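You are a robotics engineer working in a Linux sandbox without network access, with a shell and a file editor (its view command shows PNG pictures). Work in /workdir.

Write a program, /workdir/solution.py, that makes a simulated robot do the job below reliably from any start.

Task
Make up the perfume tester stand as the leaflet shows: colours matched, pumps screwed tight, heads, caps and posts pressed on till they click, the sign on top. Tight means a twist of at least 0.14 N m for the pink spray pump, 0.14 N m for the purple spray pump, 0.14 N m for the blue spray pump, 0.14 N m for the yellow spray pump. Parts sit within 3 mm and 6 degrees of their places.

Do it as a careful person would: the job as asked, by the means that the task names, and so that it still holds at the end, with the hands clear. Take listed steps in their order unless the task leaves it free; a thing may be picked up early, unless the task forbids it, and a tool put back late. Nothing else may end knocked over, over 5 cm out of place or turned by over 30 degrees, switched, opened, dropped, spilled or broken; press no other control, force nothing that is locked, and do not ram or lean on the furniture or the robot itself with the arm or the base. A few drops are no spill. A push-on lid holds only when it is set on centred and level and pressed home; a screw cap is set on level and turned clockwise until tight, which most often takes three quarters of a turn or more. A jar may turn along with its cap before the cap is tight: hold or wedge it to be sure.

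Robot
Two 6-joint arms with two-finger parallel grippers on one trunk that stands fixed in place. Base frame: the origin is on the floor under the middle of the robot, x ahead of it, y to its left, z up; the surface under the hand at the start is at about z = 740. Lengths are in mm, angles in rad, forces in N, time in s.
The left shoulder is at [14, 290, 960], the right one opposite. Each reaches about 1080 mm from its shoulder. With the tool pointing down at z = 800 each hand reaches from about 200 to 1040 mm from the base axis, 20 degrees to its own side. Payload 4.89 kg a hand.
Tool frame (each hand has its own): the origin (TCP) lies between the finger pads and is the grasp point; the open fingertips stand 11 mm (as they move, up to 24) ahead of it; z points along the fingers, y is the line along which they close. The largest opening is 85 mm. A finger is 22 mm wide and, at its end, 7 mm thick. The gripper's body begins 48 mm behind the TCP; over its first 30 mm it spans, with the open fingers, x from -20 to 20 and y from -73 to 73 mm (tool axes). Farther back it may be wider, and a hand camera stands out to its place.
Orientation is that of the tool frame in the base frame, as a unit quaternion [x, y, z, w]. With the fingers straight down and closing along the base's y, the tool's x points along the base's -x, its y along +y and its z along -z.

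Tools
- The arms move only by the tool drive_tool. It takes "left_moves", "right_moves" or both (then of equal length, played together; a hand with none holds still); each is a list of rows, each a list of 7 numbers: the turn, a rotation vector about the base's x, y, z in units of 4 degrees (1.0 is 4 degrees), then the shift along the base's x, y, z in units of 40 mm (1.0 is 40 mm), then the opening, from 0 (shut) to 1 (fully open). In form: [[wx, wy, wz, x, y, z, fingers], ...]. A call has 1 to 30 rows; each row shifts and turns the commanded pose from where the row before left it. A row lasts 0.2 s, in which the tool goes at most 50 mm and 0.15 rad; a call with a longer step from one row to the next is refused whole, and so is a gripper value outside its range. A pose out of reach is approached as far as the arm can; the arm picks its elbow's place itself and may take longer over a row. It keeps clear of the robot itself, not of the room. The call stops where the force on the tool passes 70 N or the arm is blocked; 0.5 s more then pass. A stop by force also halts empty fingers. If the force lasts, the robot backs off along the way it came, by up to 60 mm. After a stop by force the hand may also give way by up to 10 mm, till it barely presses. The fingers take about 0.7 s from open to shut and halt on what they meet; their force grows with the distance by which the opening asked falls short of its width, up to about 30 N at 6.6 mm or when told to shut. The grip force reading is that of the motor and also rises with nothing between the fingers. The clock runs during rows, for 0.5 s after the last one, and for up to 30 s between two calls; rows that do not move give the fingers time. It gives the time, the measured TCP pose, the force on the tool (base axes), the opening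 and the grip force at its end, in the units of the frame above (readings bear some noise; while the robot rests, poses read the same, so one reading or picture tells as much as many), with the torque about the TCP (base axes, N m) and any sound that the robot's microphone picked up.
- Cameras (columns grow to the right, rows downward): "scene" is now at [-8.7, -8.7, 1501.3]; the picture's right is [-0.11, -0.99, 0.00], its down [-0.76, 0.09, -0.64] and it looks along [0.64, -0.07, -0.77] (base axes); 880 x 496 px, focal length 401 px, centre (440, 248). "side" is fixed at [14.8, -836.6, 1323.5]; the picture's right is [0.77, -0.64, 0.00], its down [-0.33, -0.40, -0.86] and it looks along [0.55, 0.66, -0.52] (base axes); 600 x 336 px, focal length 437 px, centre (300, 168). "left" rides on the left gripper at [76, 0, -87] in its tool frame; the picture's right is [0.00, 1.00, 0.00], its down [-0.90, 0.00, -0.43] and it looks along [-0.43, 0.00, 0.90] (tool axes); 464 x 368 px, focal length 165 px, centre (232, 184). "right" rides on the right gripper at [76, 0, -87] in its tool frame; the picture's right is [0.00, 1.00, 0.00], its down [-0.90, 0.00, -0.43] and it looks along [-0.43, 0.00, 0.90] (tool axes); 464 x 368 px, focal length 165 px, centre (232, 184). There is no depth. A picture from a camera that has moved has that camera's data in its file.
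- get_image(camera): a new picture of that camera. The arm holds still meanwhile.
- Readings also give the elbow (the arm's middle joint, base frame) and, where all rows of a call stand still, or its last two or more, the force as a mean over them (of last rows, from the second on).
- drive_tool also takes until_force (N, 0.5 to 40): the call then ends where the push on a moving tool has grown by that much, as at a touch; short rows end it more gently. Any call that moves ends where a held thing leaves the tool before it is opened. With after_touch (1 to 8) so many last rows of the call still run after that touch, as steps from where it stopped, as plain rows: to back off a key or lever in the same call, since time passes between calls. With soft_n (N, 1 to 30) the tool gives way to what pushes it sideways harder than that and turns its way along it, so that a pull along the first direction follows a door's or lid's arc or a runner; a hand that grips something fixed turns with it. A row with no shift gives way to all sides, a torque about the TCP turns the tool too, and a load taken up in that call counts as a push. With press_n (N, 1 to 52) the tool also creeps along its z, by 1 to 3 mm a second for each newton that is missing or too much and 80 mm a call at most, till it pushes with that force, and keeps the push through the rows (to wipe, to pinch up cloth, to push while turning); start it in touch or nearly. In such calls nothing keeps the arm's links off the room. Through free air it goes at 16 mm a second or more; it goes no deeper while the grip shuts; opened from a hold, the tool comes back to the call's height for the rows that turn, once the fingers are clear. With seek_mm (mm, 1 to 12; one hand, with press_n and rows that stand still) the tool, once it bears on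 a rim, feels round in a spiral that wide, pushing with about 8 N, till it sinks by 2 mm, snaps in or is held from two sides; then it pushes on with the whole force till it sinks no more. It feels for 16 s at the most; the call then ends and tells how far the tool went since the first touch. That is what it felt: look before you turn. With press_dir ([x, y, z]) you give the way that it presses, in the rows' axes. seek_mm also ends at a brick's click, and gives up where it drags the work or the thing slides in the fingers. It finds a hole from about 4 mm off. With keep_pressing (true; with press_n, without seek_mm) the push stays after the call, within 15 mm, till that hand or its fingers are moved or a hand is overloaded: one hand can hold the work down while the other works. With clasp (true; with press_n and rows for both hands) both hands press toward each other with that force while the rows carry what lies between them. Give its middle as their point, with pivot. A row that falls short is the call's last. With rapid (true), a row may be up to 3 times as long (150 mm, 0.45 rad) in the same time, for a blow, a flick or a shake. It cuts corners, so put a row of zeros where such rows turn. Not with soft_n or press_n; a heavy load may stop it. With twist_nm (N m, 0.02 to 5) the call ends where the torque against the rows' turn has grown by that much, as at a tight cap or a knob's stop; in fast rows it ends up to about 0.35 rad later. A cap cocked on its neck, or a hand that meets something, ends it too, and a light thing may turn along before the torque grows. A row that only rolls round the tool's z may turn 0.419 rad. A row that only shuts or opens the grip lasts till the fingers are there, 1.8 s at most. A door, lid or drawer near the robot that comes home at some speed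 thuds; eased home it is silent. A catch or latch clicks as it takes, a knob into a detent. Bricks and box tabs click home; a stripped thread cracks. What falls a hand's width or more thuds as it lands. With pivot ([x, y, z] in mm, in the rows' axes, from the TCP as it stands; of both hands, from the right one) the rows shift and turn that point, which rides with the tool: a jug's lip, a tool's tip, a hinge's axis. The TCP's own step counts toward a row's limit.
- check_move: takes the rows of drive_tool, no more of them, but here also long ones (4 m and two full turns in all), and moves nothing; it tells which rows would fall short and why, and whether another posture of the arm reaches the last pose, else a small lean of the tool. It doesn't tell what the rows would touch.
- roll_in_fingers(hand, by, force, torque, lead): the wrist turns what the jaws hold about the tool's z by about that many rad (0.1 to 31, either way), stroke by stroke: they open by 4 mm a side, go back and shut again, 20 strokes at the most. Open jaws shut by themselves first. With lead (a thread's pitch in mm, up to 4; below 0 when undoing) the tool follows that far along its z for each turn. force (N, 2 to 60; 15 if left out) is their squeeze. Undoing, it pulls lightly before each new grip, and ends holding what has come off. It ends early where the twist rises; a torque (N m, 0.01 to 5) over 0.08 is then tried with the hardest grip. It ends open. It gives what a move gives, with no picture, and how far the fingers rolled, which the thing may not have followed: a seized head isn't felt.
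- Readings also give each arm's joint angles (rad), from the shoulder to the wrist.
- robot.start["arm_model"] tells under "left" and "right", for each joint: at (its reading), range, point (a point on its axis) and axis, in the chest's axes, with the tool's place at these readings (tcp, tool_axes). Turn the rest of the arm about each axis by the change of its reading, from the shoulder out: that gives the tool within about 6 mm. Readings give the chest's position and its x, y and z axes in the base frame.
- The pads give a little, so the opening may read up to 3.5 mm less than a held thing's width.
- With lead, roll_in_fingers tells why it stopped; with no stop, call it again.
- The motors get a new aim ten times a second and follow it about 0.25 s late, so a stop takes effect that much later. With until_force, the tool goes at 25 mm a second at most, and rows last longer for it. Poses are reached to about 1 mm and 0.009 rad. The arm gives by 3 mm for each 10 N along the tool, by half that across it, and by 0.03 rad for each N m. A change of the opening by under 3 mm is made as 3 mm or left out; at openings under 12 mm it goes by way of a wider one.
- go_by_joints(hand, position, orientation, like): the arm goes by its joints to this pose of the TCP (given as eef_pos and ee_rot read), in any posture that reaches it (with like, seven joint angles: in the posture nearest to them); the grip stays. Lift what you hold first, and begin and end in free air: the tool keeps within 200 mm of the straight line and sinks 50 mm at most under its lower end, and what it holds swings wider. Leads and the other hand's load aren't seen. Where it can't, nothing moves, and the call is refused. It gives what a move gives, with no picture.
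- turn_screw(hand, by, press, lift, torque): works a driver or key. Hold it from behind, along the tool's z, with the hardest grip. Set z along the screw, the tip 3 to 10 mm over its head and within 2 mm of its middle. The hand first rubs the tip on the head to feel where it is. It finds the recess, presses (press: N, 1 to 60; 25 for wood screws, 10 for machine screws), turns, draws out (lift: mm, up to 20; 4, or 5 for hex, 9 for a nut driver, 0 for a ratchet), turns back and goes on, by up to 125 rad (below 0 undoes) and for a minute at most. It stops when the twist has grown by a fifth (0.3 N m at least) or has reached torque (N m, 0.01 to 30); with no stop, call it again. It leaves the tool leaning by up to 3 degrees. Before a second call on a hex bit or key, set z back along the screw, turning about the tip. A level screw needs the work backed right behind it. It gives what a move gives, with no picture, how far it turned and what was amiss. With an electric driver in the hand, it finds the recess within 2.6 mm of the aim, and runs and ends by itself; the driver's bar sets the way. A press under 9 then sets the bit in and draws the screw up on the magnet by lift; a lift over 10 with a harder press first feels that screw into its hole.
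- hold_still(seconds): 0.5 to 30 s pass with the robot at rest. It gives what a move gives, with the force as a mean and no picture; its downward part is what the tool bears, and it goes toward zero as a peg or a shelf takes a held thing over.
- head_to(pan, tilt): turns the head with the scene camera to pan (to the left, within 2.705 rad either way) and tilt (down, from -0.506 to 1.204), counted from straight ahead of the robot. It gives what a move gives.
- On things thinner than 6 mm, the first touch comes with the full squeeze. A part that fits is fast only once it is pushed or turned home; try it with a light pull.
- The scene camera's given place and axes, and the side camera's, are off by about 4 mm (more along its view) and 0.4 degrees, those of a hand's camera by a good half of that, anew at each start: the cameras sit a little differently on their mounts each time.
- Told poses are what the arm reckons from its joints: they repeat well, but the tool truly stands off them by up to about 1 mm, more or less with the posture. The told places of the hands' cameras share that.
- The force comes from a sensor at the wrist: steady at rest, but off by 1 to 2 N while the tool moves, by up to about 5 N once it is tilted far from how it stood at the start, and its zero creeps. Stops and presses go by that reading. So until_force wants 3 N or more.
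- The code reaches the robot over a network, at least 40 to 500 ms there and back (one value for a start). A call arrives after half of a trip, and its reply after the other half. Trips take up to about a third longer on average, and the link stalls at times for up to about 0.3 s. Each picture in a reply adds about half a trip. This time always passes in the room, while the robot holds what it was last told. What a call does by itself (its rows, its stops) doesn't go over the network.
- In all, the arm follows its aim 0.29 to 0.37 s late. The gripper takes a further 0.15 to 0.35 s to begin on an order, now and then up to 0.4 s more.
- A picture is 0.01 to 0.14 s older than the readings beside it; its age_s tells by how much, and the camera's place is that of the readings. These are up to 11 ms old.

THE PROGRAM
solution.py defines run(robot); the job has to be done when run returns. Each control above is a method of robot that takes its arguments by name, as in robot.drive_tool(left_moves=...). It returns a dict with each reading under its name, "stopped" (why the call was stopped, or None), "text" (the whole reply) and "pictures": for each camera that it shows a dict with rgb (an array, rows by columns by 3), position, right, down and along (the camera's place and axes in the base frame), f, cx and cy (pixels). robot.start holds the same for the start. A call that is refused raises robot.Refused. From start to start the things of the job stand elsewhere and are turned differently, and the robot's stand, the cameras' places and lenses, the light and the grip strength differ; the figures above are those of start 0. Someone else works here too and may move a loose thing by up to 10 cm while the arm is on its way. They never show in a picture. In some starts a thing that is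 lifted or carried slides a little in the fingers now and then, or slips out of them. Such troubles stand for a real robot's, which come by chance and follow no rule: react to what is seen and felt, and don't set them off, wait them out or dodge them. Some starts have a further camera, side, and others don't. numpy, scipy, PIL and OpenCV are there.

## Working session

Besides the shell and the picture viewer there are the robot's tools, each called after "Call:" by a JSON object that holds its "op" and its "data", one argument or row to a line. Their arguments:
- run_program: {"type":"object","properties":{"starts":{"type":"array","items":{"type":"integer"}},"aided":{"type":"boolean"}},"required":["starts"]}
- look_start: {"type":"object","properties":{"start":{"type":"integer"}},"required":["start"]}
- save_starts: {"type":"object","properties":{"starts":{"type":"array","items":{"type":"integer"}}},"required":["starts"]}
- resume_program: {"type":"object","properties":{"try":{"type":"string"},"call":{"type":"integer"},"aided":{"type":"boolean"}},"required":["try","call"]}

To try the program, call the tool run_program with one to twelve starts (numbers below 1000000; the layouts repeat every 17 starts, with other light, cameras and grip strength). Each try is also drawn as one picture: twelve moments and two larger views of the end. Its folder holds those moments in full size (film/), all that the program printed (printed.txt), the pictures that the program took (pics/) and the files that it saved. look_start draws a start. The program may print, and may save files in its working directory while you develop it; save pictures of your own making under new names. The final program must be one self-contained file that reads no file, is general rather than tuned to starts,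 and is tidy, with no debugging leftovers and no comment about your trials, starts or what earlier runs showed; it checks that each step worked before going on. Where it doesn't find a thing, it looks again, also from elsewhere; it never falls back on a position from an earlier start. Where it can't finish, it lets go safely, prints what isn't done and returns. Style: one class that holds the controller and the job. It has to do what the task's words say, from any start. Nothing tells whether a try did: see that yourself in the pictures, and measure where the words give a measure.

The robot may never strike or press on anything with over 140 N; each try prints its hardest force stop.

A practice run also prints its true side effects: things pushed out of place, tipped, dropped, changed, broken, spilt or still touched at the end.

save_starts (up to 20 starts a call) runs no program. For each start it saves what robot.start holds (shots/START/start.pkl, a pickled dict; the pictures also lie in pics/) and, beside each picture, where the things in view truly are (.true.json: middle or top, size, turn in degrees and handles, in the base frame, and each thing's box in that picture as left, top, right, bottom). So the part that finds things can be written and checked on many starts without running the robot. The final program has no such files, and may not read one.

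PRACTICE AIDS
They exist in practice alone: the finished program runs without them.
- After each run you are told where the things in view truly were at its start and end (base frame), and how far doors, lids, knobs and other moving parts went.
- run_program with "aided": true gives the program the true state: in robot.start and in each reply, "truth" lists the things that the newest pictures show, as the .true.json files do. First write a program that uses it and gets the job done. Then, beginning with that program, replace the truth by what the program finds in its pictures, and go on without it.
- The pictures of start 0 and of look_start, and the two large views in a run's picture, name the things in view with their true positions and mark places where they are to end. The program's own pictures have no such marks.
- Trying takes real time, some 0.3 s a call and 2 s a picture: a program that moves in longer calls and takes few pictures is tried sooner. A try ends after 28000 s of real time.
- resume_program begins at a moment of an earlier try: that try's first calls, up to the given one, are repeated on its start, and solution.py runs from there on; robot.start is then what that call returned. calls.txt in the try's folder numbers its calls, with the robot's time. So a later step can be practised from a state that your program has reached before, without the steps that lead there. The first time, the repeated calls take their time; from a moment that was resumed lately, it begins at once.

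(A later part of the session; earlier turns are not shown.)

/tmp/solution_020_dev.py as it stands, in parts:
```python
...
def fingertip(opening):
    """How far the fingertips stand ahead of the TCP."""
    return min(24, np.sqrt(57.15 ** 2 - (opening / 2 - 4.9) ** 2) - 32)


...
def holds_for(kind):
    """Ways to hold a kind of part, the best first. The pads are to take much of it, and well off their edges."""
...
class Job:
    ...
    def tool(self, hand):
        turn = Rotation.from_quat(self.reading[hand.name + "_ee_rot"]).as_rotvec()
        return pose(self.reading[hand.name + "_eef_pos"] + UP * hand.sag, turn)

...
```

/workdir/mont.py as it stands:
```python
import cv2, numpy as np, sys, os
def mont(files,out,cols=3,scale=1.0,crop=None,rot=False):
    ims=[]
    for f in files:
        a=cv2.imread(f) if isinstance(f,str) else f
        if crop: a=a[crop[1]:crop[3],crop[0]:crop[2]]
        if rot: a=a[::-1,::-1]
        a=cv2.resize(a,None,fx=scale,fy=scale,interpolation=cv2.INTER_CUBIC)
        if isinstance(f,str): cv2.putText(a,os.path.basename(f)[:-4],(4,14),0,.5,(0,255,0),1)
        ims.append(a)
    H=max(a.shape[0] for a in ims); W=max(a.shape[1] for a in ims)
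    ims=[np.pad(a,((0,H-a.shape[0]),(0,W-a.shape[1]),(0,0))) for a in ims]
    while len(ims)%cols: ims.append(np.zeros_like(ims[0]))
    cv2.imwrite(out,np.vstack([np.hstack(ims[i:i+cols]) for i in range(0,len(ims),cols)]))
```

```bash
cd /workdir; export OMP_NUM_THREADS=1 OPENBLAS_NUM_THREADS=1; cat dev/stress.py; python - <<'E'
import sys; sys.path[:0]=['dev']
from simplan import *
for k in ('head','cap','post','pump','bottle'):
    print(k,[(round(np.degrees(np.arctan2(-h.tool[0,2],-h.tool[2,2]))),h.width,round(h.cost,1),(h.tool@[0,0,fingertip(h.width),1])[[0,2]].round(1).tolist()) for h in holds_for(k)] if k in('head','cap') else len(holds_for(k)))
E
python - <<'E'
import sys; sys.path[:0]=['/workdir']
from mont import mont
mont([f'/workdir/runs/020_start167/v/{n:03d}.jpg' for n in (115,116,117,118,119,120)],'/workdir/view/a.png',3,.6)
E
sed -n 601,692p runs/020_start167/log.txt | grep -v "> drive\|best_fit" | cut -c1-200 | grep -v look
```

```text
"""share of random places near other things for which there is a plan"""
import sys; sys.path[:0]=['/workdir/dev']
from simplan import *
def one(a):
    kind,seed,lo,hi=a; rng=np.random.default_rng(seed); job=state(seed%17)
    order=list(SEATING)
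    for t in job.undone():
        if t.known and order.index(t.kind)<order.index(kind): t.frame,t.mounted,t.done=job.seat_of(t),True,True
    part=next(t for t in job.all_of(kind) if t.known); rests=job.rests(part,False)
    others=job.around([part]); trees=[cKDTree(placed(o.frame,o.shape.skin)[:,:2]) for o in others]
    while True:
        F=pose(rng.uniform((430,-620,0),(940,420,0)))@spun(rng.uniform(0,7))@rests[0]
        P=placed(F,part.shape.skin[::2]); gaps=[t.query(P[:,:2],distance_upper_bound=60)[0].min() for t in trees]; i=np.argmin(gaps)
        if lo<gaps[i]<hi and not any(within(placed(inv(o.frame),P*(1,1,0)+(0,0,745)),o.shape.bodies).any() for o in others): break
    part.frame=F; t0=time.process_time()
    p=job.choose([part])[1]
    return kind,seed,None if p is None else 'M' if p.part is not part else 'D' if p.direct else f'R{p.hold.width:.0f}',others[i].kind,round(gaps[i]),F[:2,3].round(),round(time.process_time()-t0,1)
if __name__=='__main__':
    import multiprocessing as mp, collections
    n,lo,hi=map(int,sys.argv[1:4])
    with mp.Pool(2) as p:
        for kind in sys.argv[4:]:
            R=p.map(one,[(kind,s,lo,hi) for s in range(n)],1)
            print(kind,collections.Counter(r[2] for r in R),'t',max(r[-1] for r in R),[(r[1],*r[3:6]) for r in R if r[2] is None],flush=True)
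head [(0, 15.8, np.float64(2.8), [0.0, 3.1]), (-15, 15.8, np.float64(4.9), [2.3, 6.0]), (15, 15.8, np.float64(4.9), [-2.3, 6.0]), (-15, 15.8, np.float64(4.9), [1.6, 5.9]), (15, 15.8, np.float64(4.9), [-1.6, 5.9]), (-15, 15.8, np.float64(5.2), [0.8, 6.2]), (15, 15.8, np.float64(5.2), [-0.8, 6.2]), (-15, 15.8, np.float64(5.3), [0.0, 6.0]), (15, 15.8, np.float64(5.3), [0.0, 6.0]), (-15, 15.8, np.float64(5.4), [-0.8, 5.9]), (15, 15.8, np.float64(5.4), [0.8, 5.9]), (-30, 15.8, np.float64(7.5), [3.0, 8.6]), (-75, 15.8, np.float64(8.5), [8.7, 13.7]), (75, 15.8, np.float64(8.5), [-8.7, 13.7]), (-30, 15.8, np.float64(8.7), [1.5, 8.6]), (90, 15.8, np.float64(8.9), [-12.0, 14.3]), (-90, 15.8, np.float64(8.9), [12.0, 14.3]), (-90, 15.8, np.float64(8.9), [9.0, 14.3]), (90, 15.8, np.float64(8.9), [-9.0, 14.3]), (-60, 15.8, np.float64(9.2), [5.2, 12.6]), (-105, 15.8, np.float64(9.2), [11.6, 12.6]), (-105, 15.8, np.float64(9.2), [8.7, 11.8]), (105, 15.8, np.float64(9.2), [-11.6, 12.6]), (105, 15.8, np.float64(9.2), [-8.7, 11.8]), (-75, 15.8, np.float64(9.2), [5.8, 14.0]), (75, 15.8, np.float64(9.2), [-5.8, 14.0]), (-45, 15.8, np.float64(9.4), [4.2, 10.9]), (-90, 15.8, np.float64(9.5), [6.0, 14.3]), (90, 15.8, np.float64(9.5), [-6.0, 14.3]), (-105, 15.8, np.float64(9.7), [5.8, 11.1]), (105, 15.8, np.float64(9.7), [-5.8, 11.1]), (-120, 15.8, np.float64(10.1), [10.4, 15.5]), (120, 15.8, np.float64(10.1), [-10.4, 15.5]), (-120, 15.8, np.float64(10.1), [7.8, 14.0]), (120, 15.8, np.float64(10.1), [-7.8, 14.0]), (-30, 15.8, np.float64(10.3), [0.0, 8.6]), (30, 15.8, np.float64(10.5), [-3.0, 8.6]), (120, 15.8, np.float64(10.7), [-5.2, 14.2]), (-120, 15.8, np.float64(10.7), [5.2, 14.2]), (-135, 15.8, np.float64(11.0), [8.5, 18.0]), (135, 15.8, np.float64(11.0), [-8.5, 18.0]), (-135, 15.8, np.float64(11.1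), [6.4, 17.2]), (135, 15.8, np.float64(11.1), [-6.4, 17.2]), (-135, 15.8, np.float64(11.5), [4.2, 17.2]), (135, 15.8, np.float64(11.5), [-4.2, 17.2]), (-105, 15.8, np.float64(11.6), [2.9, 12.9]), (105, 15.8, np.float64(11.6), [-2.9, 12.9]), (30, 15.8, np.float64(11.7), [-1.5, 8.6]), (-90, 15.8, np.float64(12.0), [3.0, 14.3]), (90, 15.8, np.float64(12.0), [-3.0, 14.3]), (120, 15.8, np.float64(12.1), [-2.6, 14.9]), (-120, 15.8, np.float64(12.1), [2.6, 14.9]), (60, 15.8, np.float64(12.2), [-5.2, 12.6]), (-135, 15.8, np.float64(12.3), [2.1, 17.3]), (135, 15.8, np.float64(12.3), [-2.1, 17.3]), (45, 15.8, np.float64(12.4), [-4.2, 10.9]), (-30, 15.8, np.float64(12.6), [-1.5, 8.6]), (30, 15.8, np.float64(13.3), [0.0, 8.6]), (-45, 15.8, np.float64(13.4), [2.1, 10.8]), (-135, 15.8, np.float64(14.1), [0.0, 16.0]), (135, 15.8, np.float64(14.1), [0.0, 16.0]), (-75, 15.8, np.float64(14.3), [2.9, 13.9]), (75, 15.8, np.float64(14.3), [-2.9, 13.9]), (30, 15.8, np.float64(15.6), [1.5, 8.6]), (120, 15.8, np.float64(16.1), [0.0, 15.6]), (-120, 15.8, np.float64(16.1), [0.0, 16.0]), (45, 15.8, np.float64(16.4), [-2.1, 10.8]), (-60, 15.8, np.float64(17.1), [2.6, 12.8]), (-135, 15.8, np.float64(19.0), [-2.1, 13.9]), (135, 15.8, np.float64(19.0), [2.1, 13.9]), (60, 15.8, np.float64(20.1), [-2.6, 12.8]), (-105, 15.8, np.float64(22.6), [0.0, 15.6]), (105, 15.8, np.float64(22.6), [0.0, 15.1])]
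cap [(0, 27.4, np.float64(1.5), [0.0, 11.6]), (15, 27.4, np.float64(2.7), [-3.1, 14.1]), (-15, 27.4, np.float64(2.7), [3.1, 14.1]), (-15, 27.4, np.float64(2.8), [2.3, 14.2]), (15, 27.4, np.float64(2.8), [-2.3, 14.2]), (-15, 27.4, np.float64(2.8), [1.6, 14.3]), (15, 27.4, np.float64(2.8), [-1.6, 14.3]), (-15, 27.4, np.float64(2.9), [0.8, 14.4]), (15, 27.4, np.float64(2.9), [-0.8, 14.4]), (15, 27.4, np.float64(3.0), [0.0, 14.5]), (-15, 27.4, np.float64(3.0), [0.0, 14.5]), (15, 27.4, np.float64(3.1), [0.8, 13.9]), (-15, 27.4, np.float64(3.1), [-0.8, 13.9]), (-30, 27.4, np.float64(3.8), [6.0, 16.7]), (-30, 27.4, np.float64(3.9), [4.5, 16.5]), (-30, 27.4, np.float64(4.2), [3.0, 17.0]), (-30, 27.4, np.float64(4.5), [1.5, 16.8]), (-45, 27.4, np.float64(4.8), [8.5, 19.3]), (-45, 27.4, np.float64(4.9), [6.4, 19.3]), (-30, 27.4, np.float64(5.1), [0.0, 16.6]), (-45, 27.4, np.float64(5.4), [4.2, 19.4]), (-60, 27.4, np.float64(5.8), [7.8, 21.2]), (-60, 27.4, np.float64(6.0), [10.4, 21.1]), (-30, 27.4, np.float64(6.1), [-1.5, 17.1]), (-60, 27.4, np.float64(6.3), [5.2, 20.6]), (-45, 27.4, np.float64(6.4), [2.1, 19.4]), (30, 27.4, np.float64(6.8), [-6.0, 16.7]), (-75, 27.4, np.float64(6.9), [8.7, 22.0]), (75, 27.4, np.float64(6.9), [-8.7, 22.0]), (30, 27.4, np.float64(6.9), [-4.5, 16.5]), (-75, 27.4, np.float64(6.9), [11.6, 21.9]), (75, 27.4, np.float64(6.9), [-11.6, 21.9]), (30, 27.4, np.float64(7.2), [-3.0, 17.0]), (-75, 27.4, np.float64(7.2), [5.8, 22.0]), (75, 27.4, np.float64(7.2), [-5.8, 22.0]), (30, 27.4, np.float64(7.5), [-1.5, 16.8]), (45, 27.4, np.float64(7.8), [-8.5, 19.3]), (-90, 27.4, np.float64(7.9), [12.0, 22.2]), (-90, 27.4, np.float64(7.9), [9.0, 22.2]), (90, 27.4, np.float64(7.9), [-12.0, 22.2]), (90, 27.4, np.float64(7.9), [-9.0, 22.2]), (45, 27.4, np.float64(7.9), [-6.4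, 19.3]), (-60, 27.4, np.float64(7.9), [2.6, 20.7]), (30, 27.4, np.float64(8.1), [0.0, 16.6]), (-45, 27.4, np.float64(8.1), [0.0, 19.4]), (-90, 27.4, np.float64(8.2), [6.0, 22.2]), (90, 27.4, np.float64(8.2), [-6.0, 22.2]), (45, 27.4, np.float64(8.4), [-4.2, 19.4]), (105, 27.4, np.float64(8.8), [-8.7, 23.8]), (-105, 27.4, np.float64(8.8), [11.6, 24.6]), (-105, 27.4, np.float64(8.8), [8.7, 23.8]), (105, 27.4, np.float64(8.8), [-11.6, 24.6]), (60, 27.4, np.float64(8.8), [-7.8, 21.2]), (60, 27.4, np.float64(9.0), [-10.4, 21.1]), (-75, 27.4, np.float64(9.0), [2.9, 22.1]), (75, 27.4, np.float64(9.0), [-2.9, 22.1]), (30, 27.4, np.float64(9.1), [1.5, 17.1]), (-105, 27.4, np.float64(9.1), [5.8, 23.1]), (105, 27.4, np.float64(9.1), [-5.8, 23.1]), (60, 27.4, np.float64(9.3), [-5.2, 20.6]), (45, 27.4, np.float64(9.4), [-2.1, 19.4]), (-120, 27.4, np.float64(9.6), [10.4, 27.5]), (120, 27.4, np.float64(9.6), [-10.4, 27.5]), (-90, 27.4, np.float64(9.6), [3.0, 22.2]), (90, 27.4, np.float64(9.6), [-3.0, 22.2]), (-120, 27.4, np.float64(9.7), [7.8, 26.0]), (120, 27.4, np.float64(9.7), [-7.8, 26.0]), (120, 27.4, np.float64(10.2), [-5.2, 25.2]), (-120, 27.4, np.float64(10.2), [5.2, 25.2]), (-135, 27.4, np.float64(10.4), [8.5, 30.0]), (135, 27.4, np.float64(10.4), [-8.5, 30.0]), (-135, 27.4, np.float64(10.6), [6.4, 29.3]), (135, 27.4, np.float64(10.6), [-6.4, 29.3]), (-105, 27.4, np.float64(10.8), [2.9, 22.3]), (105, 27.4, np.float64(10.8), [-2.9, 22.3]), (60, 27.4, np.float64(10.9), [-2.6, 20.7]), (-135, 27.4, np.float64(11.0), [4.2, 29.2]), (135, 27.4, np.float64(11.0), [-4.2, 29.2]), (45, 27.4, np.float64(11.1), [0.0, 19.4]), (120, 27.4, np.float64(11.7), [-2.6, 25.8]), (-120, 27.4, np.float64(11.7), [2.6, 25.1]), (-135, 27.4, np.float64(12.0), [2.1, 28.5]), (135, 27.4, np.float64(12.0), [-2.1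, 29.2]), (-45, 27.4, np.float64(12.2), [-2.1, 19.4]), (-60, 27.4, np.float64(12.3), [0.0, 20.8]), (-135, 27.4, np.float64(13.8), [0.0, 26.4]), (135, 27.4, np.float64(13.8), [0.0, 28.5]), (45, 27.4, np.float64(15.2), [2.1, 19.4]), (60, 27.4, np.float64(15.3), [0.0, 20.8]), (120, 27.4, np.float64(16.1), [0.0, 25.0]), (-120, 27.4, np.float64(16.1), [0.0, 27.1]), (-135, 27.4, np.float64(18.1), [-2.1, 25.7]), (135, 27.4, np.float64(18.1), [2.1, 25.7]), (-75, 27.4, np.float64(21.5), [0.0, 22.2]), (75, 27.4, np.float64(21.5), [0.0, 22.2]), (-105, 27.4, np.float64(22.6), [0.0, 29.2]), (105, 27.4, np.float64(22.6), [0.0, 25.0])]
post 136
pump 117
bottle 93
 715.0 #333 advance pink pump None
 715.0 #333  locate pink pump
 731.3 #341   on_seat pink pump [v115,v116,v117,v118] -> False  0.4s
 731.3 #341   search pink pump [v115,v116,v117,v118] inf -> [[967.86  97.5  754.57]z[ 1.   -0.04  0.06]y-2.5,0.26]  0.2s
 731.3 #341    park right
 747.7 #346   examine pink pump -> False d[ 11.9  -10.53   0.03] r[  0.58   3.46 -13.98] [979.76  86.97 754.59]z[ 0.96 -0.28  0.  ]y-16.5 1.0s
 762.8 #356   park left
 782.6 #369   on_seat pink pump [v121,v122,v123,v124,v125,v126..11] -> False  0.8s
 782.6 #369   search pink pump [v121,v122,v123,v124,v125,v126..11] inf -> [[965.33  70.05 754.57]z[ 1.   -0.    0.06]y-0.1,0.29]  0.3s
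 782.6 #369    park right
 796.5 #374   examine pink pump -> False d[15.86  5.29 -0.29] r[  2.08  -8.75 -13.53] [981.19  75.34 754.27]z[ 0.95 -0.24  0.21]y-13.4 1.0s
 810.6 #383   park left
 827.9 #394   on_seat pink pump [v134,v135,v136,v137,v138,v139..9] -> False  0.7s
 827.9 #394   search pink pump [v134,v135,v136,v137,v138,v139..9] inf -> [[ 496.37 -121.96  754.57]z[0.99 0.11 0.06]y6.1,0.45]  0.3s
 846.0 #402   examine pink pump -> False d[ 7.4  -4.89 30.03] r[  1.38   3.37 -56.82] [ 503.78 -126.85  784.59]z[ 0.63 -0.77  0.  ]y-50.7 1.2s
 846.0 #402  !! locate RuntimeError("it isn't found")
 846.0 #402  DROP pink pump pace 22 at 13 [ 714. -238.  837.] low 78 inland 239 up 0.40 NOT FOUND it isn't found
```

```bash
cd /workdir; ls; wc -l src/*.py solution.py; cat src/c_job.py
```

```text
build.py
dev
lg.py
mont.py
pics
runs
shots
solution.py
src
st.py
start0
view
z.py
   288 src/a_geometry.py
   248 src/b_sight.py
   893 src/c_job.py
    91 src/d_dev.py
  1391 solution.py
  2911 total
from b_sight import *
# ---------------------------------------------------------------- the job

SEATING = {  # in the leaflet's order: heights over the seat at the last look, on the rim, surely inside and at rest;
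    # the spacing of tries on the rim; the force to feel with and the most that a click may take
    "bottle": Record(gap=48, rim=22, inside=11, rest=0, spacing=2, feel=10, push=0),
    "pump": Record(gap=80, rim=13, inside=11.8, rest=10.5, spacing=1.2, feel=4, push=0),
    "head": Record(gap=45, rim=10, inside=7.8, rest=5.5, spacing=1.2, feel=4, push=30),
    "cap": Record(gap=45, rim=6, inside=3.8, rest=1.5, spacing=1.2, feel=4, push=32),
    "post": Record(gap=42, rim=19.5, inside=15, rest=2, spacing=1.2, feel=5, push=45),
    "sign": Record(gap=45, rim=24, inside=12, rest=0, spacing=1.2, feel=6, push=0)}
RESTS = {"bottle": (0, 90), "pump": (90, 86.5), "head": (0, 90, 180), "cap": (0, 90, 180), "post": (90,)}
SYMMETRY = {"bottle": 4, "sign": 2}
LARGE = ("stand", "rack", "block", "sign")
FLAT = (2.5, 2.5, 0, 0, 0, 0.05)
TAPS = np.array(sorted(((x + y % 2 / 2, y * 0.866, 0) for x in range(-4, 5) for y in range(-2, 3)),
                       key=lambda shift: np.hypot(0.8 * shift[0], shift[1]))[:21])
TWIST = 0.2  # N m, well over what counts as tight
APPROACH = 45
MARGIN = 25  # from other things while crossing the table
CARRY = 22  # a row's length with a load
CLEAR = 0.43  # the share of a thing's edges that has to be seen where its model has them
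TRIES = 12


class Job:
    def __init__(self, robot):
        self.robot, self.reading = robot, robot.start
        self.chance = np.random.default_rng(0)
        self.hands = [self.new_hand(name) for name in HANDS]
        self.greys, self.daring, self.clicked = {}, 0, False
        kinds = [(kind, None) for kind in ("leaflet", *LARGE, "post", "post")]
        kinds += itertools.product(("bottle", "pump", "cap", "head"), COLOURS)
        self.things = [Record(name=f"{colour or 'the'} {kind}", kind=kind, colour=colour, shape=shape_of(kind, colour),
                              frame=None, known=False, upset=False, mounted=False, pressed=False, fast=False,
                              done=False, tries=0) for kind, colour in kinds]
        self.stand, self.pockets, self.border = self.thing("stand"), {}, None

    def new_hand(self, name):
        start, joints = self.robot.start, self.robot.start["arm_model"][name]
        real = norm(joints["axis"], axis=1) > 0.5
        points, axes, zero, limits = (np.array(joints[key])[real] for key in ("point", "axis", "at", "range"))
        chest, tool = pose(start["chest position"]), pose(joints["tcp"])
        chest[:3, :3], tool[:3, :3] = np.transpose(start["chest axes"]), np.transpose(joints["tool_axes"])
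        arm = Record(chest=chest, tool=tool, points=points, axes=unit(axes), zero=zero, limits=limits)
        hand = Record(name=name, side=HANDS[name], arm=arm, sag=0.0, twist=np.eye(4), opening=85, parked=False,
                      held=None, load=None, origin=None, grip=0, goes=0, middles=[0.0])
        hand.aim = self.tool(hand)
        hand.camera = inv(hand.aim) @ view_of(start["pictures"][name]).told
        return hand

    def all_of(self, kind):
        return [thing for thing in self.things if thing.kind == kind]

    def thing(self, kind, colour=None):
        return next(thing for thing in self.all_of(kind) if thing.colour == colour)

    def around(self, without=()):
        """The things whose places are known, less some."""
        return [thing for thing in self.things if thing.known and all(thing is not other for other in without)]

    def neighbours(self, part, reach):
        """The loose parts that come within reach of a part, the nearest first."""
        tree = cKDTree(placed(part.frame, part.shape.skin))
        gaps = [(tree.query(placed(thing.frame, thing.shape.skin))[0].min(), thing)
                for thing in self.around([part]) if thing.kind in SEATING and not thing.mounted]
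        return [thing for gap, thing in sorted(gaps, key=lambda one: one[0]) if gap < reach]

    def column(self, part):
        """A part, and those of its colour that are on the stand."""
        return [part] + [one for one in self.things if one.mounted and part.colour and one.colour == part.colour]

    def holder(self, part):
        return next((hand for hand in self.hands if hand.held is part), None)

    def seat_of(self, part):
        """The pose in which a part is to end."""
        if part.kind == "post":
            return self.stand.frame @ pose((*POST_HOLES[part is self.all_of("post")[0]], 30))
        if part.kind == "sign":
            return self.stand.frame @ pose((0, POST_HOLES[0][1], 145.3))
        height = {"bottle": 8, "pump": 80, "head": 108, "cap": 98.7}[part.kind]
        return self.stand.frame @ pose((*self.pockets[part.colour], height))

    def put(self, thing, frame):
        """Notes a thing's pose. What is mounted moves with the stand."""
        if thing is self.stand:
            for part in self.things:
                if part.mounted:
                    part.frame = frame @ inv(thing.frame) @ part.frame
        thing.frame, thing.known = frame, True

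    def lose(self, part):
        part.known = part.mounted = part.pressed = part.fast = part.done = False
        part.upset = True

    # ------------------------------------------------------------ moving

    def tool(self, hand):
        turn = Rotation.from_quat(self.reading[hand.name + "_ee_rot"]).as_rotvec()
        return pose(self.reading[hand.name + "_eef_pos"] + UP * hand.sag, turn)

    def width(self, hand):
        return self.reading[hand.name + "_gripper_width"]

    def drive(self, hand, *targets, pace=45, rest=0, **options):
        """Moves through poses in straight lines. Tells whether a touch, if one was asked for, ended the move.

        Rows count from the commanded pose, which can't be read. So hand.aim keeps its account, and is drawn
        toward the readings after moves that are long enough for the arm to have followed them closely.
        """
        rows, step = [], np.zeros(3)
        for target in targets:
            step, turn = step_between(hand.aim, target)
            count = int(np.ceil(max(norm(step) / pace, norm(turn) / 0.14, 1e-3)))
            rows += [np.r_[np.degrees(turn) / 4 / count, step / 40 / count, hand.opening / 85].tolist()] * count
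            hand.aim = target
        rows += [[0.0] * 6 + [hand.opening / 85]] * rest
        for first in range(0, len(rows), 30):
            self.reading = self.robot.drive_tool(**{hand.name + "_moves": rows[first:first + 30]}, **options)
            self.clicked |= "snap" in self.reading["text"] or "click" in self.reading["text"]
            if "out of reach" in self.reading["text"]:
                raise RuntimeError("the arm doesn't get there")
            if stopped := self.reading["stopped"]:
                break
        shift, turn = step_between(hand.aim, self.tool(hand))
        if stopped and "as was asked" not in stopped:
            raise RuntimeError(stopped)
        if stopped:
            hand.aim = nudged(hand.aim, unit(step) * (shift @ unit(step)))
        elif norm(step) > 3.5:
            hand.aim = nudged(hand.aim, shift / 2, turn / 2)
        return bool(stopped)

    def set_fingers(self, hand, opening):
        hand.opening = min(opening, 85)
        self.drive(hand, rest=2)

    def cloud(self, without=()):
        skins = [placed(thing.frame, thing.shape.skin) for thing in self.around(without)]
        return cKDTree(np.vstack([np.zeros((1, 3))] + skins), balanced_tree=False)

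    def room(self, tools, skin, without=()):
        """For each tool pose, the least gap from points that ride with it to the things around, up to 30 mm.

        Some slack is taken off for the points far behind the TCP, which stray more.
        """
        gaps = self.cloud(without).query(placed(tools, skin), distance_upper_bound=38)[0]
        return np.minimum((gaps + 0.04 * np.minimum(skin[:, 2], 0)).min(1), 30)

    def skyline(self, points):
        """The height of what stands near each of some points. A thing that is lost may stand anywhere."""
        def cells(places):
            return tuple(np.moveaxis(np.clip(places[..., :2] / 5 + (0, 200), 0, 399).astype(int), -1, 0))

        lost = [thing.shape for thing in self.things[1:] if not (thing.known or self.holder(thing))]
        tops = np.full((400, 400), TABLE + max((np.ptp(shape.corners[:, 2]) for shape in lost), default=0))
        cloud = self.cloud().data
        np.maximum.at(tops, cells(cloud), cloud[:, 2])
        return cv2.dilate(tops, cv2.getStructuringElement(cv2.MORPH_ELLIPSE, (MARGIN // 5 * 2 + 1,) * 2))[cells(points)]

    def inland(self, points):
        """How far points lie within the part of the table on which the things were found."""
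        return -(points[..., :2] @ self.border[:, :2].T + self.border[:, 2]).max(-1)

    def skin_of(self, hand):
        """Points on a hand and on what it holds, in the tool frame."""
        skins = [gripper(round(opening)).skin for opening in (self.width(hand), hand.opening)]
        return np.vstack([skins[0], placed(hand.load, hand.held.shape.skin[::4]) if hand.held else skins[1]])

    def strain(self, hand, tools, without=()):
        """For each pose, how awkward it is for the arm: infinite out of reach or if the wrist would hit something."""
        angles, reached = arm_angles(hand.arm, tools)
        joints = arm_chain(hand.arm, angles)[1]
        wrist = np.stack([drawn_back(tools, 242)[:, :3, 3], joints[:, 4], joints[:, 3],
                          0.75 * joints[:, 3] + 0.25 * joints[:, 2]], 1)
        gaps = np.minimum(self.cloud(without).query(wrist, distance_upper_bound=100)[0], wrist[..., 2] - TABLE).min(1)
        ahead, own_side = np.hstack([wrist, tools[:, None, :3, 3]]).T[:2] * [[[1]], [[hand.side]]]
        free = ((np.hypot(ahead, own_side) > 195) & (np.hypot(ahead - 60, own_side + 420) > 400)
                & (-380 < own_side) & (own_side < 800))
        cost = (3 * ramp(gaps, 100, 72) + 2 * ramp(abs(angles[:, 5]), 1.8, 3) + 2 * ramp(angles[:, 2], 0.9, 0.3)
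                + 4 * ramp(abs(angles[:, 4] - np.pi / 2), 0.8, 1.5) + 2 * ramp(own_side[-1], 0, -400))
        return np.where(reached & (gaps > 72) & free.all(0), cost, np.inf)

    def travel(self, hand, target):
        """Goes to a pose with the other hand out of the way."""
        for other in self.hands:
            if other is not hand and not other.parked:
                self.park(other)
        self.cross(hand, target)

    def cross(self, hand, target):
        """Goes over all things to a pose, turning the way that the joints do. A load is carried gently."""
        hand.parked, ends, pace = False, np.array([hand.aim, target]), CARRY if hand.held else 45
        angles = arm_angles(hand.arm, ends)[0]
        turns = arm_chain(hand.arm, np.linspace(*angles, 21))[0]
        sweep = 20 * max(norm(step_between(*pair)[1]) for pair in zip(turns, turns[1:]))
        count = 2 + int(max(norm(step_between(*ends)[0]) / (pace - 1), sweep / 0.135))
        line = arm_chain(hand.arm, np.linspace(*angles, count))[0]
        line[:, :3, 3] = np.linspace(*ends[:, :3, 3], count)
        way = hand.held and self.low_way(hand, line) or self.high_way(hand, line)
        self.drive(hand, *way, target, pace=pace, rest=1)
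        if norm(step_between(self.tool(hand), target)[0]) > 2:
            hand.aim = self.tool(hand)
            self.drive(hand, target, rest=1)

    def high_way(self, hand, line):
        """A line of poses raised over all things, and drawn in where the arm would be stretched straight."""
        floor = TABLE + (100 if all(post.known or self.holder(post) for post in self.all_of("post")) else 200)
        way, skin = line.copy(), self.skin_of(hand)
        for height in np.arange(floor, 1200, 20):
            way[:, :3, 3] = np.maximum(line[:, :3, 3], (-np.inf, -np.inf, height))
            for _ in range(8):
                if not (stretched := arm_angles(hand.arm, way)[0][:, 2] < 0.2).any():
                    break
                way[stretched, 0, 3] -= 10
            if placed(way, skin)[..., 2].min() > floor and self.room(way, skin).min() > MARGIN:
                break
        return list(way)

    def low_way(self, hand, line):
        """A line of poses, bent and raised so that the load keeps low and off the table's edges; or None.

        What falls from high up bounces and rolls far.
        """
        share, steps = np.linspace(0, 1, len(line))[:, None], np.arange(len(line))
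        bends = np.array(list(itertools.product(*[range(-120, 121, 40)] * 2, [0])))
        ways = nudged(np.tile(line, (len(bends), 1, 1, 1)), bends[:, None] * 4 * share * (1 - share))
        points = placed(ways, self.skin_of(hand)[::2])
        least = ways[..., 2, 3] + (self.skyline(points) + MARGIN - points[..., 2]).max(2)
        least[:, [0, -1]] = np.maximum(least[:, [0, -1]], line[[0, -1], 2, 3])
        ways[..., 2, 3] = (least[:, None] - 1.5 * CARRY * np.maximum(abs(steps - steps[:, None]) - 1, 0)).max(2)
        track = placed(ways @ hand.load, hand.held.shape.middle)[:, :, 0]
        risk = (track[..., 2] - TABLE) * (1 + ramp(self.inland(track), 60, -60) * 4)
        costs = (risk[:, 1:] * (norm(np.diff(track, axis=1), axis=2) + 5)).sum(1)
        return next((list(way) for way in ways[np.argsort(costs)[:12]]
                     if np.isfinite(self.strain(hand, way)).all()), None)

    def park(self, hand):
        self.cross(hand, nudged(DOWN, (330, 600 * hand.side, 1080), UP * 0.5 * hand.side))
        hand.parked = True

    # ------------------------------------------------------------ seeing

    def look(self, hand=None):
        """A picture from a hand's camera or, without a hand, from the head's."""
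        name = hand.name if hand else "scene"
        view = view_of(self.robot.get_image(camera=name)["pictures"][name])
        view.hand = hand
        wipe(view)
        if hand:
            self.align(view)
            view.tool = nudged(view.told @ inv(hand.camera), UP * hand.sag)
            draw(view, gripper(round(self.width(hand))), view.tool)
            view.hand_depth = view.depth
            if hand.held:
                hand.held.frame = view.tool @ hand.load
        grey, greys = table_colour(view), self.greys.setdefault(name, [])
        if grey is not None:
            greys.append(grey)
        sort_colours(view, np.median(greys, 0) if greys else np.full(3, 90.0))
        return view

    def align(self, view):
        if view.hand:
            view.frame = nudged(view.told @ view.hand.twist, UP * view.hand.sag)

    def compose(self, views, without=()):
        """Enters all known and held things in the views, less some."""
< truncated lines 290-622 >
...ow the held part sits in the fingers, where it may have slid down. Tells whether that is clear.

        Sideways it lies in the middle between the pads, which gets better known with each part taken.
        """
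        part, pivot = hand.held, view.tool @ pose(UP * 15)
        if self.width(hand) < 2:
            raise RuntimeError("it has slipped out")
        level = unit(np.cross(pivot[:3, 1], UP))
        pivot[:3, :3] = np.transpose([level, pivot[:3, 1], np.cross(level, pivot[:3, 1])])
        shifts = (0.3, 0.3, 0.4) if carried else (1, max(1 / len(hand.middles), 0.3), 0.4)
        starts = [(part.frame, (*shifts, 0.003, 0.003, 0.003), 0.06)]
        starts += [(nudged(part.frame, -UP * slide), (0.3, 0.3, 1.5, 0.003, 0.005, 0.003), -slide / 1000)
                   for slide in range(3, 39 * carried, 3)]
        self.compose([view], [part])
        fit = self.best_fit(part, [view], starts, pivot)
        if fit.support > CLEAR:
            part.frame, hand.load = fit.frame, inv(view.tool) @ fit.frame
        return fit.support > CLEAR or fit.colour > 0.3

    def goal_for(self, hand, goal):
        """The goal, turned as the held part allows so that it is handiest; or None if it can't be reached."""
        goals = self.turned(hand.held, goal)
        (cost,), (index,) = self.best_tool(goals @ inv(hand.load), self.width(hand) + 8, self.column(hand.held), [hand])
        return goals[index] if np.isfinite(cost) else None

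    def release(self, hand):
        """Lets go of what the hand holds, and draws back."""
        if hand.held:
            self.put(hand.held, self.tool(hand) @ hand.load)
        hand.held = None
        if not hand.opening:
            self.set_fingers(hand, round(self.width(hand)) + 9)
        self.drive(hand, drawn_back(hand.aim, APPROACH), pace=15, rest=1)

    def set_down(self, hand):
        """Puts the held part down where it is handy to take anew or, failing that, back where it was."""
        part = hand.held
        goals = [self.goal_for(hand, place) for _ in range(2) for place in self.spare_places(part)]
        goals = [goal for goal in goals if goal is not None][:12] or [hand.origin]
        onward = self.plan([(part, goal) for goal in goals], True)
        goal = onward.frame if onward else goals[0]
        self.travel(hand, nudged(goal, UP * 60) @ inv(hand.load))
        self.measure_load(hand, self.look(hand))
        for height, pace in ((50, 10), (10, 5), (-12, 1.5)):
            if self.drive(hand, nudged(goal, UP * height) @ inv(hand.load), pace=pace, until_force=4):
                break
        self.release(hand)
        part.frame, part.upset = goal, True

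    # ------------------------------------------------------------ assembling

    def sight_seat(self, view, part):
        """Measures the stand, and what a part goes on to, from close by. Gives the part's seat."""
        self.compose([view], [self.stand])
        fit = self.best_fit(self.stand, [view], [
            (self.stand.frame @ pose((x, y, 0)), (1.5, 1.5, 0, 0, 0, 0.005), -0.1 * bool(x or y))
            for x, y in ((0, 0), (3, 0), (-3, 0), (0, 3), (0, -3))])
        if fit.support < CLEAR:
            self.stand.known = False
            raise RuntimeError("the stand isn't where it was")
        self.put(self.stand, fit.frame)
        kinds = {"pump": ["bottle"], "head": ["pump"], "cap": ["pump", "head"]}.get(part.kind, [])
        below, seat = [self.thing(kind, part.colour) for kind in kinds], self.seat_of(part)
        self.compose([view], below)
        change, support = fit_body([view], below, (0.6, 0.6, 0, 0, 0, 0), pose(seat[:3, 3]))
        if below and support < 0.3 and not part.mounted:
            self.lose(below[-1])
            raise RuntimeError(f"the {below[-1].kind} isn't there")
        return change @ seat if support > 0.35 else seat

    def height(self, hand, seat):
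        """How high the held part is over a seat."""
        return (self.tool(hand) @ hand.load - seat)[2, 3]

    def lower(self, hand, seat):
        """Lowers the held part toward a seat until it rests on something. Gives its height over the seat."""
        seating, start = SEATING[hand.held.kind], self.height(hand, seat)
        near = seating.rim + 3
        legs = [(start - 4, 4, 4), (near, 4, seating.feel)] if start > near + 8 else [(near, 4, 4)]
        for height, pace, force in legs + [(seating.rest - 4, 1.2, seating.feel)]:
            if self.drive(hand, nudged(seat, UP * height) @ inv(hand.load), pace=pace, rest=1, until_force=force):
                break
        return self.height(hand, seat)

    def feel_in(self, hand, seat):
        """Lowers the held part into a seat. Where it stops on the rim, it is lifted and tried a little to the side."""
        seating, heights = SEATING[hand.held.kind], []
        shifts = TAPS * seating.spacing + 0.3 * min(self.daring, 1) * self.chance.uniform(-1, 1, 3) * (1, 1, 0)
        for shift in shifts:
            heights.append(self.lower(hand, seat @ pose(shift)))
            if not seating.inside < heights[-1] < seating.rim + 6:
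                break
            self.drive(hand, nudged(hand.aim, UP * (seating.rim + 7 - heights[-1])))
        else:
            heights.append(self.lower(hand, seat @ pose(shifts[np.argmin(heights)])))
        if heights[-1] > max(seating.inside, seating.rest + 5):
            raise RuntimeError("it doesn't go in")
        return heights[-1]

    def insert(self, hand, seat):
        """Sets the held part on its seat, pushes it on if it is to click, and lets go."""
        part, seating = hand.held, SEATING[hand.held.kind]
        spin, self.clicked = inv(self.seat_of(part)) @ seat, False
        hand.goes -= 1
        self.travel(hand, nudged(seat, UP * (seating.gap + 10)) @ inv(hand.load))
        for last in (False, True):
            view = self.look(hand)
            if not self.measure_load(hand, view) or abs(self.width(hand) - hand.grip) > 3:
                raise RuntimeError("it sits askew in the fingers")
            seat = self.sight_seat(view, part) @ spin
            if not last:
                self.drive(hand, nudged(seat, UP * seating.gap) @ inv(hand.load), rest=1)
        height = self.feel_in(hand, seat)
        if seating.push:
            self.push(hand, height + 1, seating.push)
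        part.mounted, part.upset = True, False
        part.fast = part.pressed = self.clicked if seating.push else part.kind != "pump"
        self.release(hand)
        part.frame = nudged(self.seat_of(part) @ spin, UP * seating.rest * (not part.fast))

    def push(self, hand, depth, force):
        """Pushes down until it clicks, the force is reached or the depth is used up. Tells whether it clicked."""
        start = hand.aim
        for step in np.arange(3, depth + force / 2.3, 3):
            if self.clicked or self.reading[hand.name + "_ft_force"][2] > force:
                break
            self.drive(hand, nudged(start, UP * -step), pace=1)
        self.drive(hand, nudged(hand.aim, UP * max(self.tool(hand)[2, 3] - hand.aim[2, 3], 0)))
        return self.clicked

    def proud(self, part):
        """How high a mounted part stands over its seat."""
        return (part.frame - self.seat_of(part))[2, 3]

    def inspect(self, part, hand):
        """Looks at a mounted part and notes its height. Gives its seat, and whether the part is seen there."""
        view = self.look(hand)
        seat = self.sight_seat(view, part)
        if (frame := self.fit_on_seat(part, [view], seat)) is not None:
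            part.frame = at_height(self.seat_of(part), frame[2, 3])
        return seat, frame is not None

    def from_above(self, part, tips, opening):
        """Brings a hand over a mounted part. Gives the hand, and its pose with the tips that high over the seat."""
        holds = spins(24) @ pose(UP * (tips + fingertip(opening))) @ DOWN
        frame = at_height(self.seat_of(part), part.frame[2, 3])
        costs, picks = self.best_tool(frame @ holds, opening, self.column(part), self.hands)
        if np.isinf(costs).all():
            raise RuntimeError("there is no room over it")
        index = np.argmin(costs + [2 * hand.parked for hand in self.hands])
        hand, hold = self.hands[index], holds[picks[index]]
        hand.opening = opening
        self.travel(hand, drawn_back(frame @ hold, APPROACH))
        tool = self.inspect(part, hand)[0] @ hold
        self.drive(hand, drawn_back(tool, APPROACH - 15 + self.proud(part)), pace=10, rest=1)
        return hand, tool

    def press(self, part):
        """Presses a part home with the shut fingertips, which also feel whether it is there and how high it stands.

        One that is down but silent after two full presses is home, too. One that stays high is to be set on anew.
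        """
        seating, self.clicked = SEATING[part.kind], False
        hand, tool = self.from_above(part, part.shape.corners[:, 2].max(), 0)
        for back, pace in ((max(self.proud(part), seating.rest) + 5, 5), (-8, 1.2)):
            if self.drive(hand, drawn_back(tool, back), pace=pace, until_force=5):
                break
        if (self.tool(hand) - tool)[2, 3] < -4:
            self.lose(part)
            raise RuntimeError("it isn't on its seat")
        self.push(hand, 8, 50 if seating.push else 15)
        height = (self.tool(hand) - tool)[2, 3]
        part.frame, part.mounted = nudged(self.seat_of(part), UP * height), height < 4
        part.fast, part.pressed = part.mounted and (self.clicked or part.pressed or not seating.push), part.mounted
        self.drive(hand, drawn_back(tool, APPROACH + height), pace=15, rest=1)

    def screw(self, pump):
        """Turns a pump down until the twist is well over what counts as tight, and checks that it sits low."""
        hand, tool = self.from_above(pump, 4, 42)
        if self.drive(hand, drawn_back(tool, max(self.proud(pump), 0)), pace=4, rest=1, until_force=6):
            raise RuntimeError("the fingers met something")
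        self.set_fingers(hand, 0)
        if abs(self.width(hand) - 28.5) > 3:
            self.lose(pump)
            raise RuntimeError("the fingers missed it")
        for _ in range(5):
            self.reading = self.robot.roll_in_fingers(hand=hand.name, by=8, force=30, torque=TWIST, lead=3)
            if tight := "torque asked" in (self.reading["stopped"] or ""):
                pump.frame = self.seat_of(pump)
                break
        hand.aim = self.tool(hand)
        self.set_fingers(hand, 44)
        self.release(hand)
        self.inspect(pump, hand)
        pump.fast = tight and self.proud(pump) < 3.5

    def finish(self, part, hand):
        """Makes a mounted part fast, unless the hand that is still over it has done so and sees it at home."""
        if not (part.fast and hand and self.inspect(part, hand)[1] and self.proud(part) < 3.5):
            (self.screw if part.kind == "pump" else self.press)(part)
        if not part.fast:
            raise RuntimeError("it isn't fast yet")
        part.frame, part.done = self.seat_of(part), True

    def advance(self, part, plan):
        """Takes a part on from the state that it is in. What else is taken or held is put down out of the way."""
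        if not self.stand.known:
            return self.locate(self.stand)
        if plan:
            self.fetch(plan)
        hand = next((hand for hand in self.hands if hand.held), None)
        if hand:
            seat = self.goal_for(hand, self.seat_of(part)) if hand.held is part and hand.goes else None
            if seat is None:
                return self.set_down(hand)
            self.insert(hand, seat)
        elif not part.known:
            return self.locate(part)
        elif not part.mounted:
            raise RuntimeError("there is no way to take it")
        self.finish(part, hand)

    def choose(self, parts):
        """The part to work on next and, if something is to be taken, the plan for that.

        A part goes straight to its seat or, if that is awkward, by way of a spare place. If it can't be taken at
        all, a neighbour is moved aside.
        """
        begun = list(filter(self.holder, parts)) + [part for part in parts if part.mounted or not part.known]
        if begun or not self.stand.known or any(hand.held for hand in self.hands):
            return (begun + parts)[0], None
        errands = [(part, part.frame) for part in parts]
        if plan := self.plan(errands, True):
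            relay = not plan.part.upset and self.plan([(plan.part, plan.frame)], False, plan.cost - 7)
            return plan.part, relay or plan
        if plan := self.plan(errands, False):
            return plan.part, plan
        part = min(parts, key=lambda part: part.tries)
        plans = (self.plan([(other, other.frame)], False) for other in self.neighbours(part, 70))
        return part, next(filter(None, plans), None)

    def recover(self):
        """After a trouble: notes a lost load, and opens and draws back the empty hands."""
        for hand in self.hands:
            hand.aim = self.tool(hand)
            if hand.held:
                self.drive(hand, rest=3)
            if hand.held and self.width(hand) < 2:
                hand.held.frame = hand.aim @ hand.load
                self.lose(hand.held)
                hand.held = None
            if not (hand.parked or hand.held):
                self.release(hand)

    def attempt(self, name, action, *arguments):
        """Does something, and gets clear again if it goes wrong. Tells whether it went well."""
        try:
            action(*arguments)
            return True
        except (RuntimeError, self.robot.Refused) as trouble:
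            print(f"{name}: {trouble}")
        for _ in range(2):
            with contextlib.suppress(RuntimeError, self.robot.Refused):
                self.recover()
                break
        return False

    def undone(self):
        return [part for kind in SEATING for part in self.all_of(kind) if not part.done]

    def due(self):
        """The parts of the leaflet's first unfinished step that are still worth a try."""
        undone = self.undone()
        return [part for part in undone if part.kind == undone[0].kind and part.tries < TRIES]

    def run(self):
        ready = any(self.attempt("the table", self.get_bearings, shift) for shift in (0, 20, -20))
        while ready and (parts := self.due()):
            self.daring = min(part.tries for part in parts) / 2
            part, plan = self.choose(parts)
            self.attempt(part.name, self.advance, part, plan)
            part.tries += 1
        for hand in self.hands:
            if hand.held:
                self.attempt(hand.held.name, self.set_down, hand)
            self.attempt("the hands", self.park, hand)
        left = ", ".join(part.name for part in self.undone())
        print(f"Not done: {left}" if left else "The stand is made up.")


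def run(robot):
    Job(robot).run()
```

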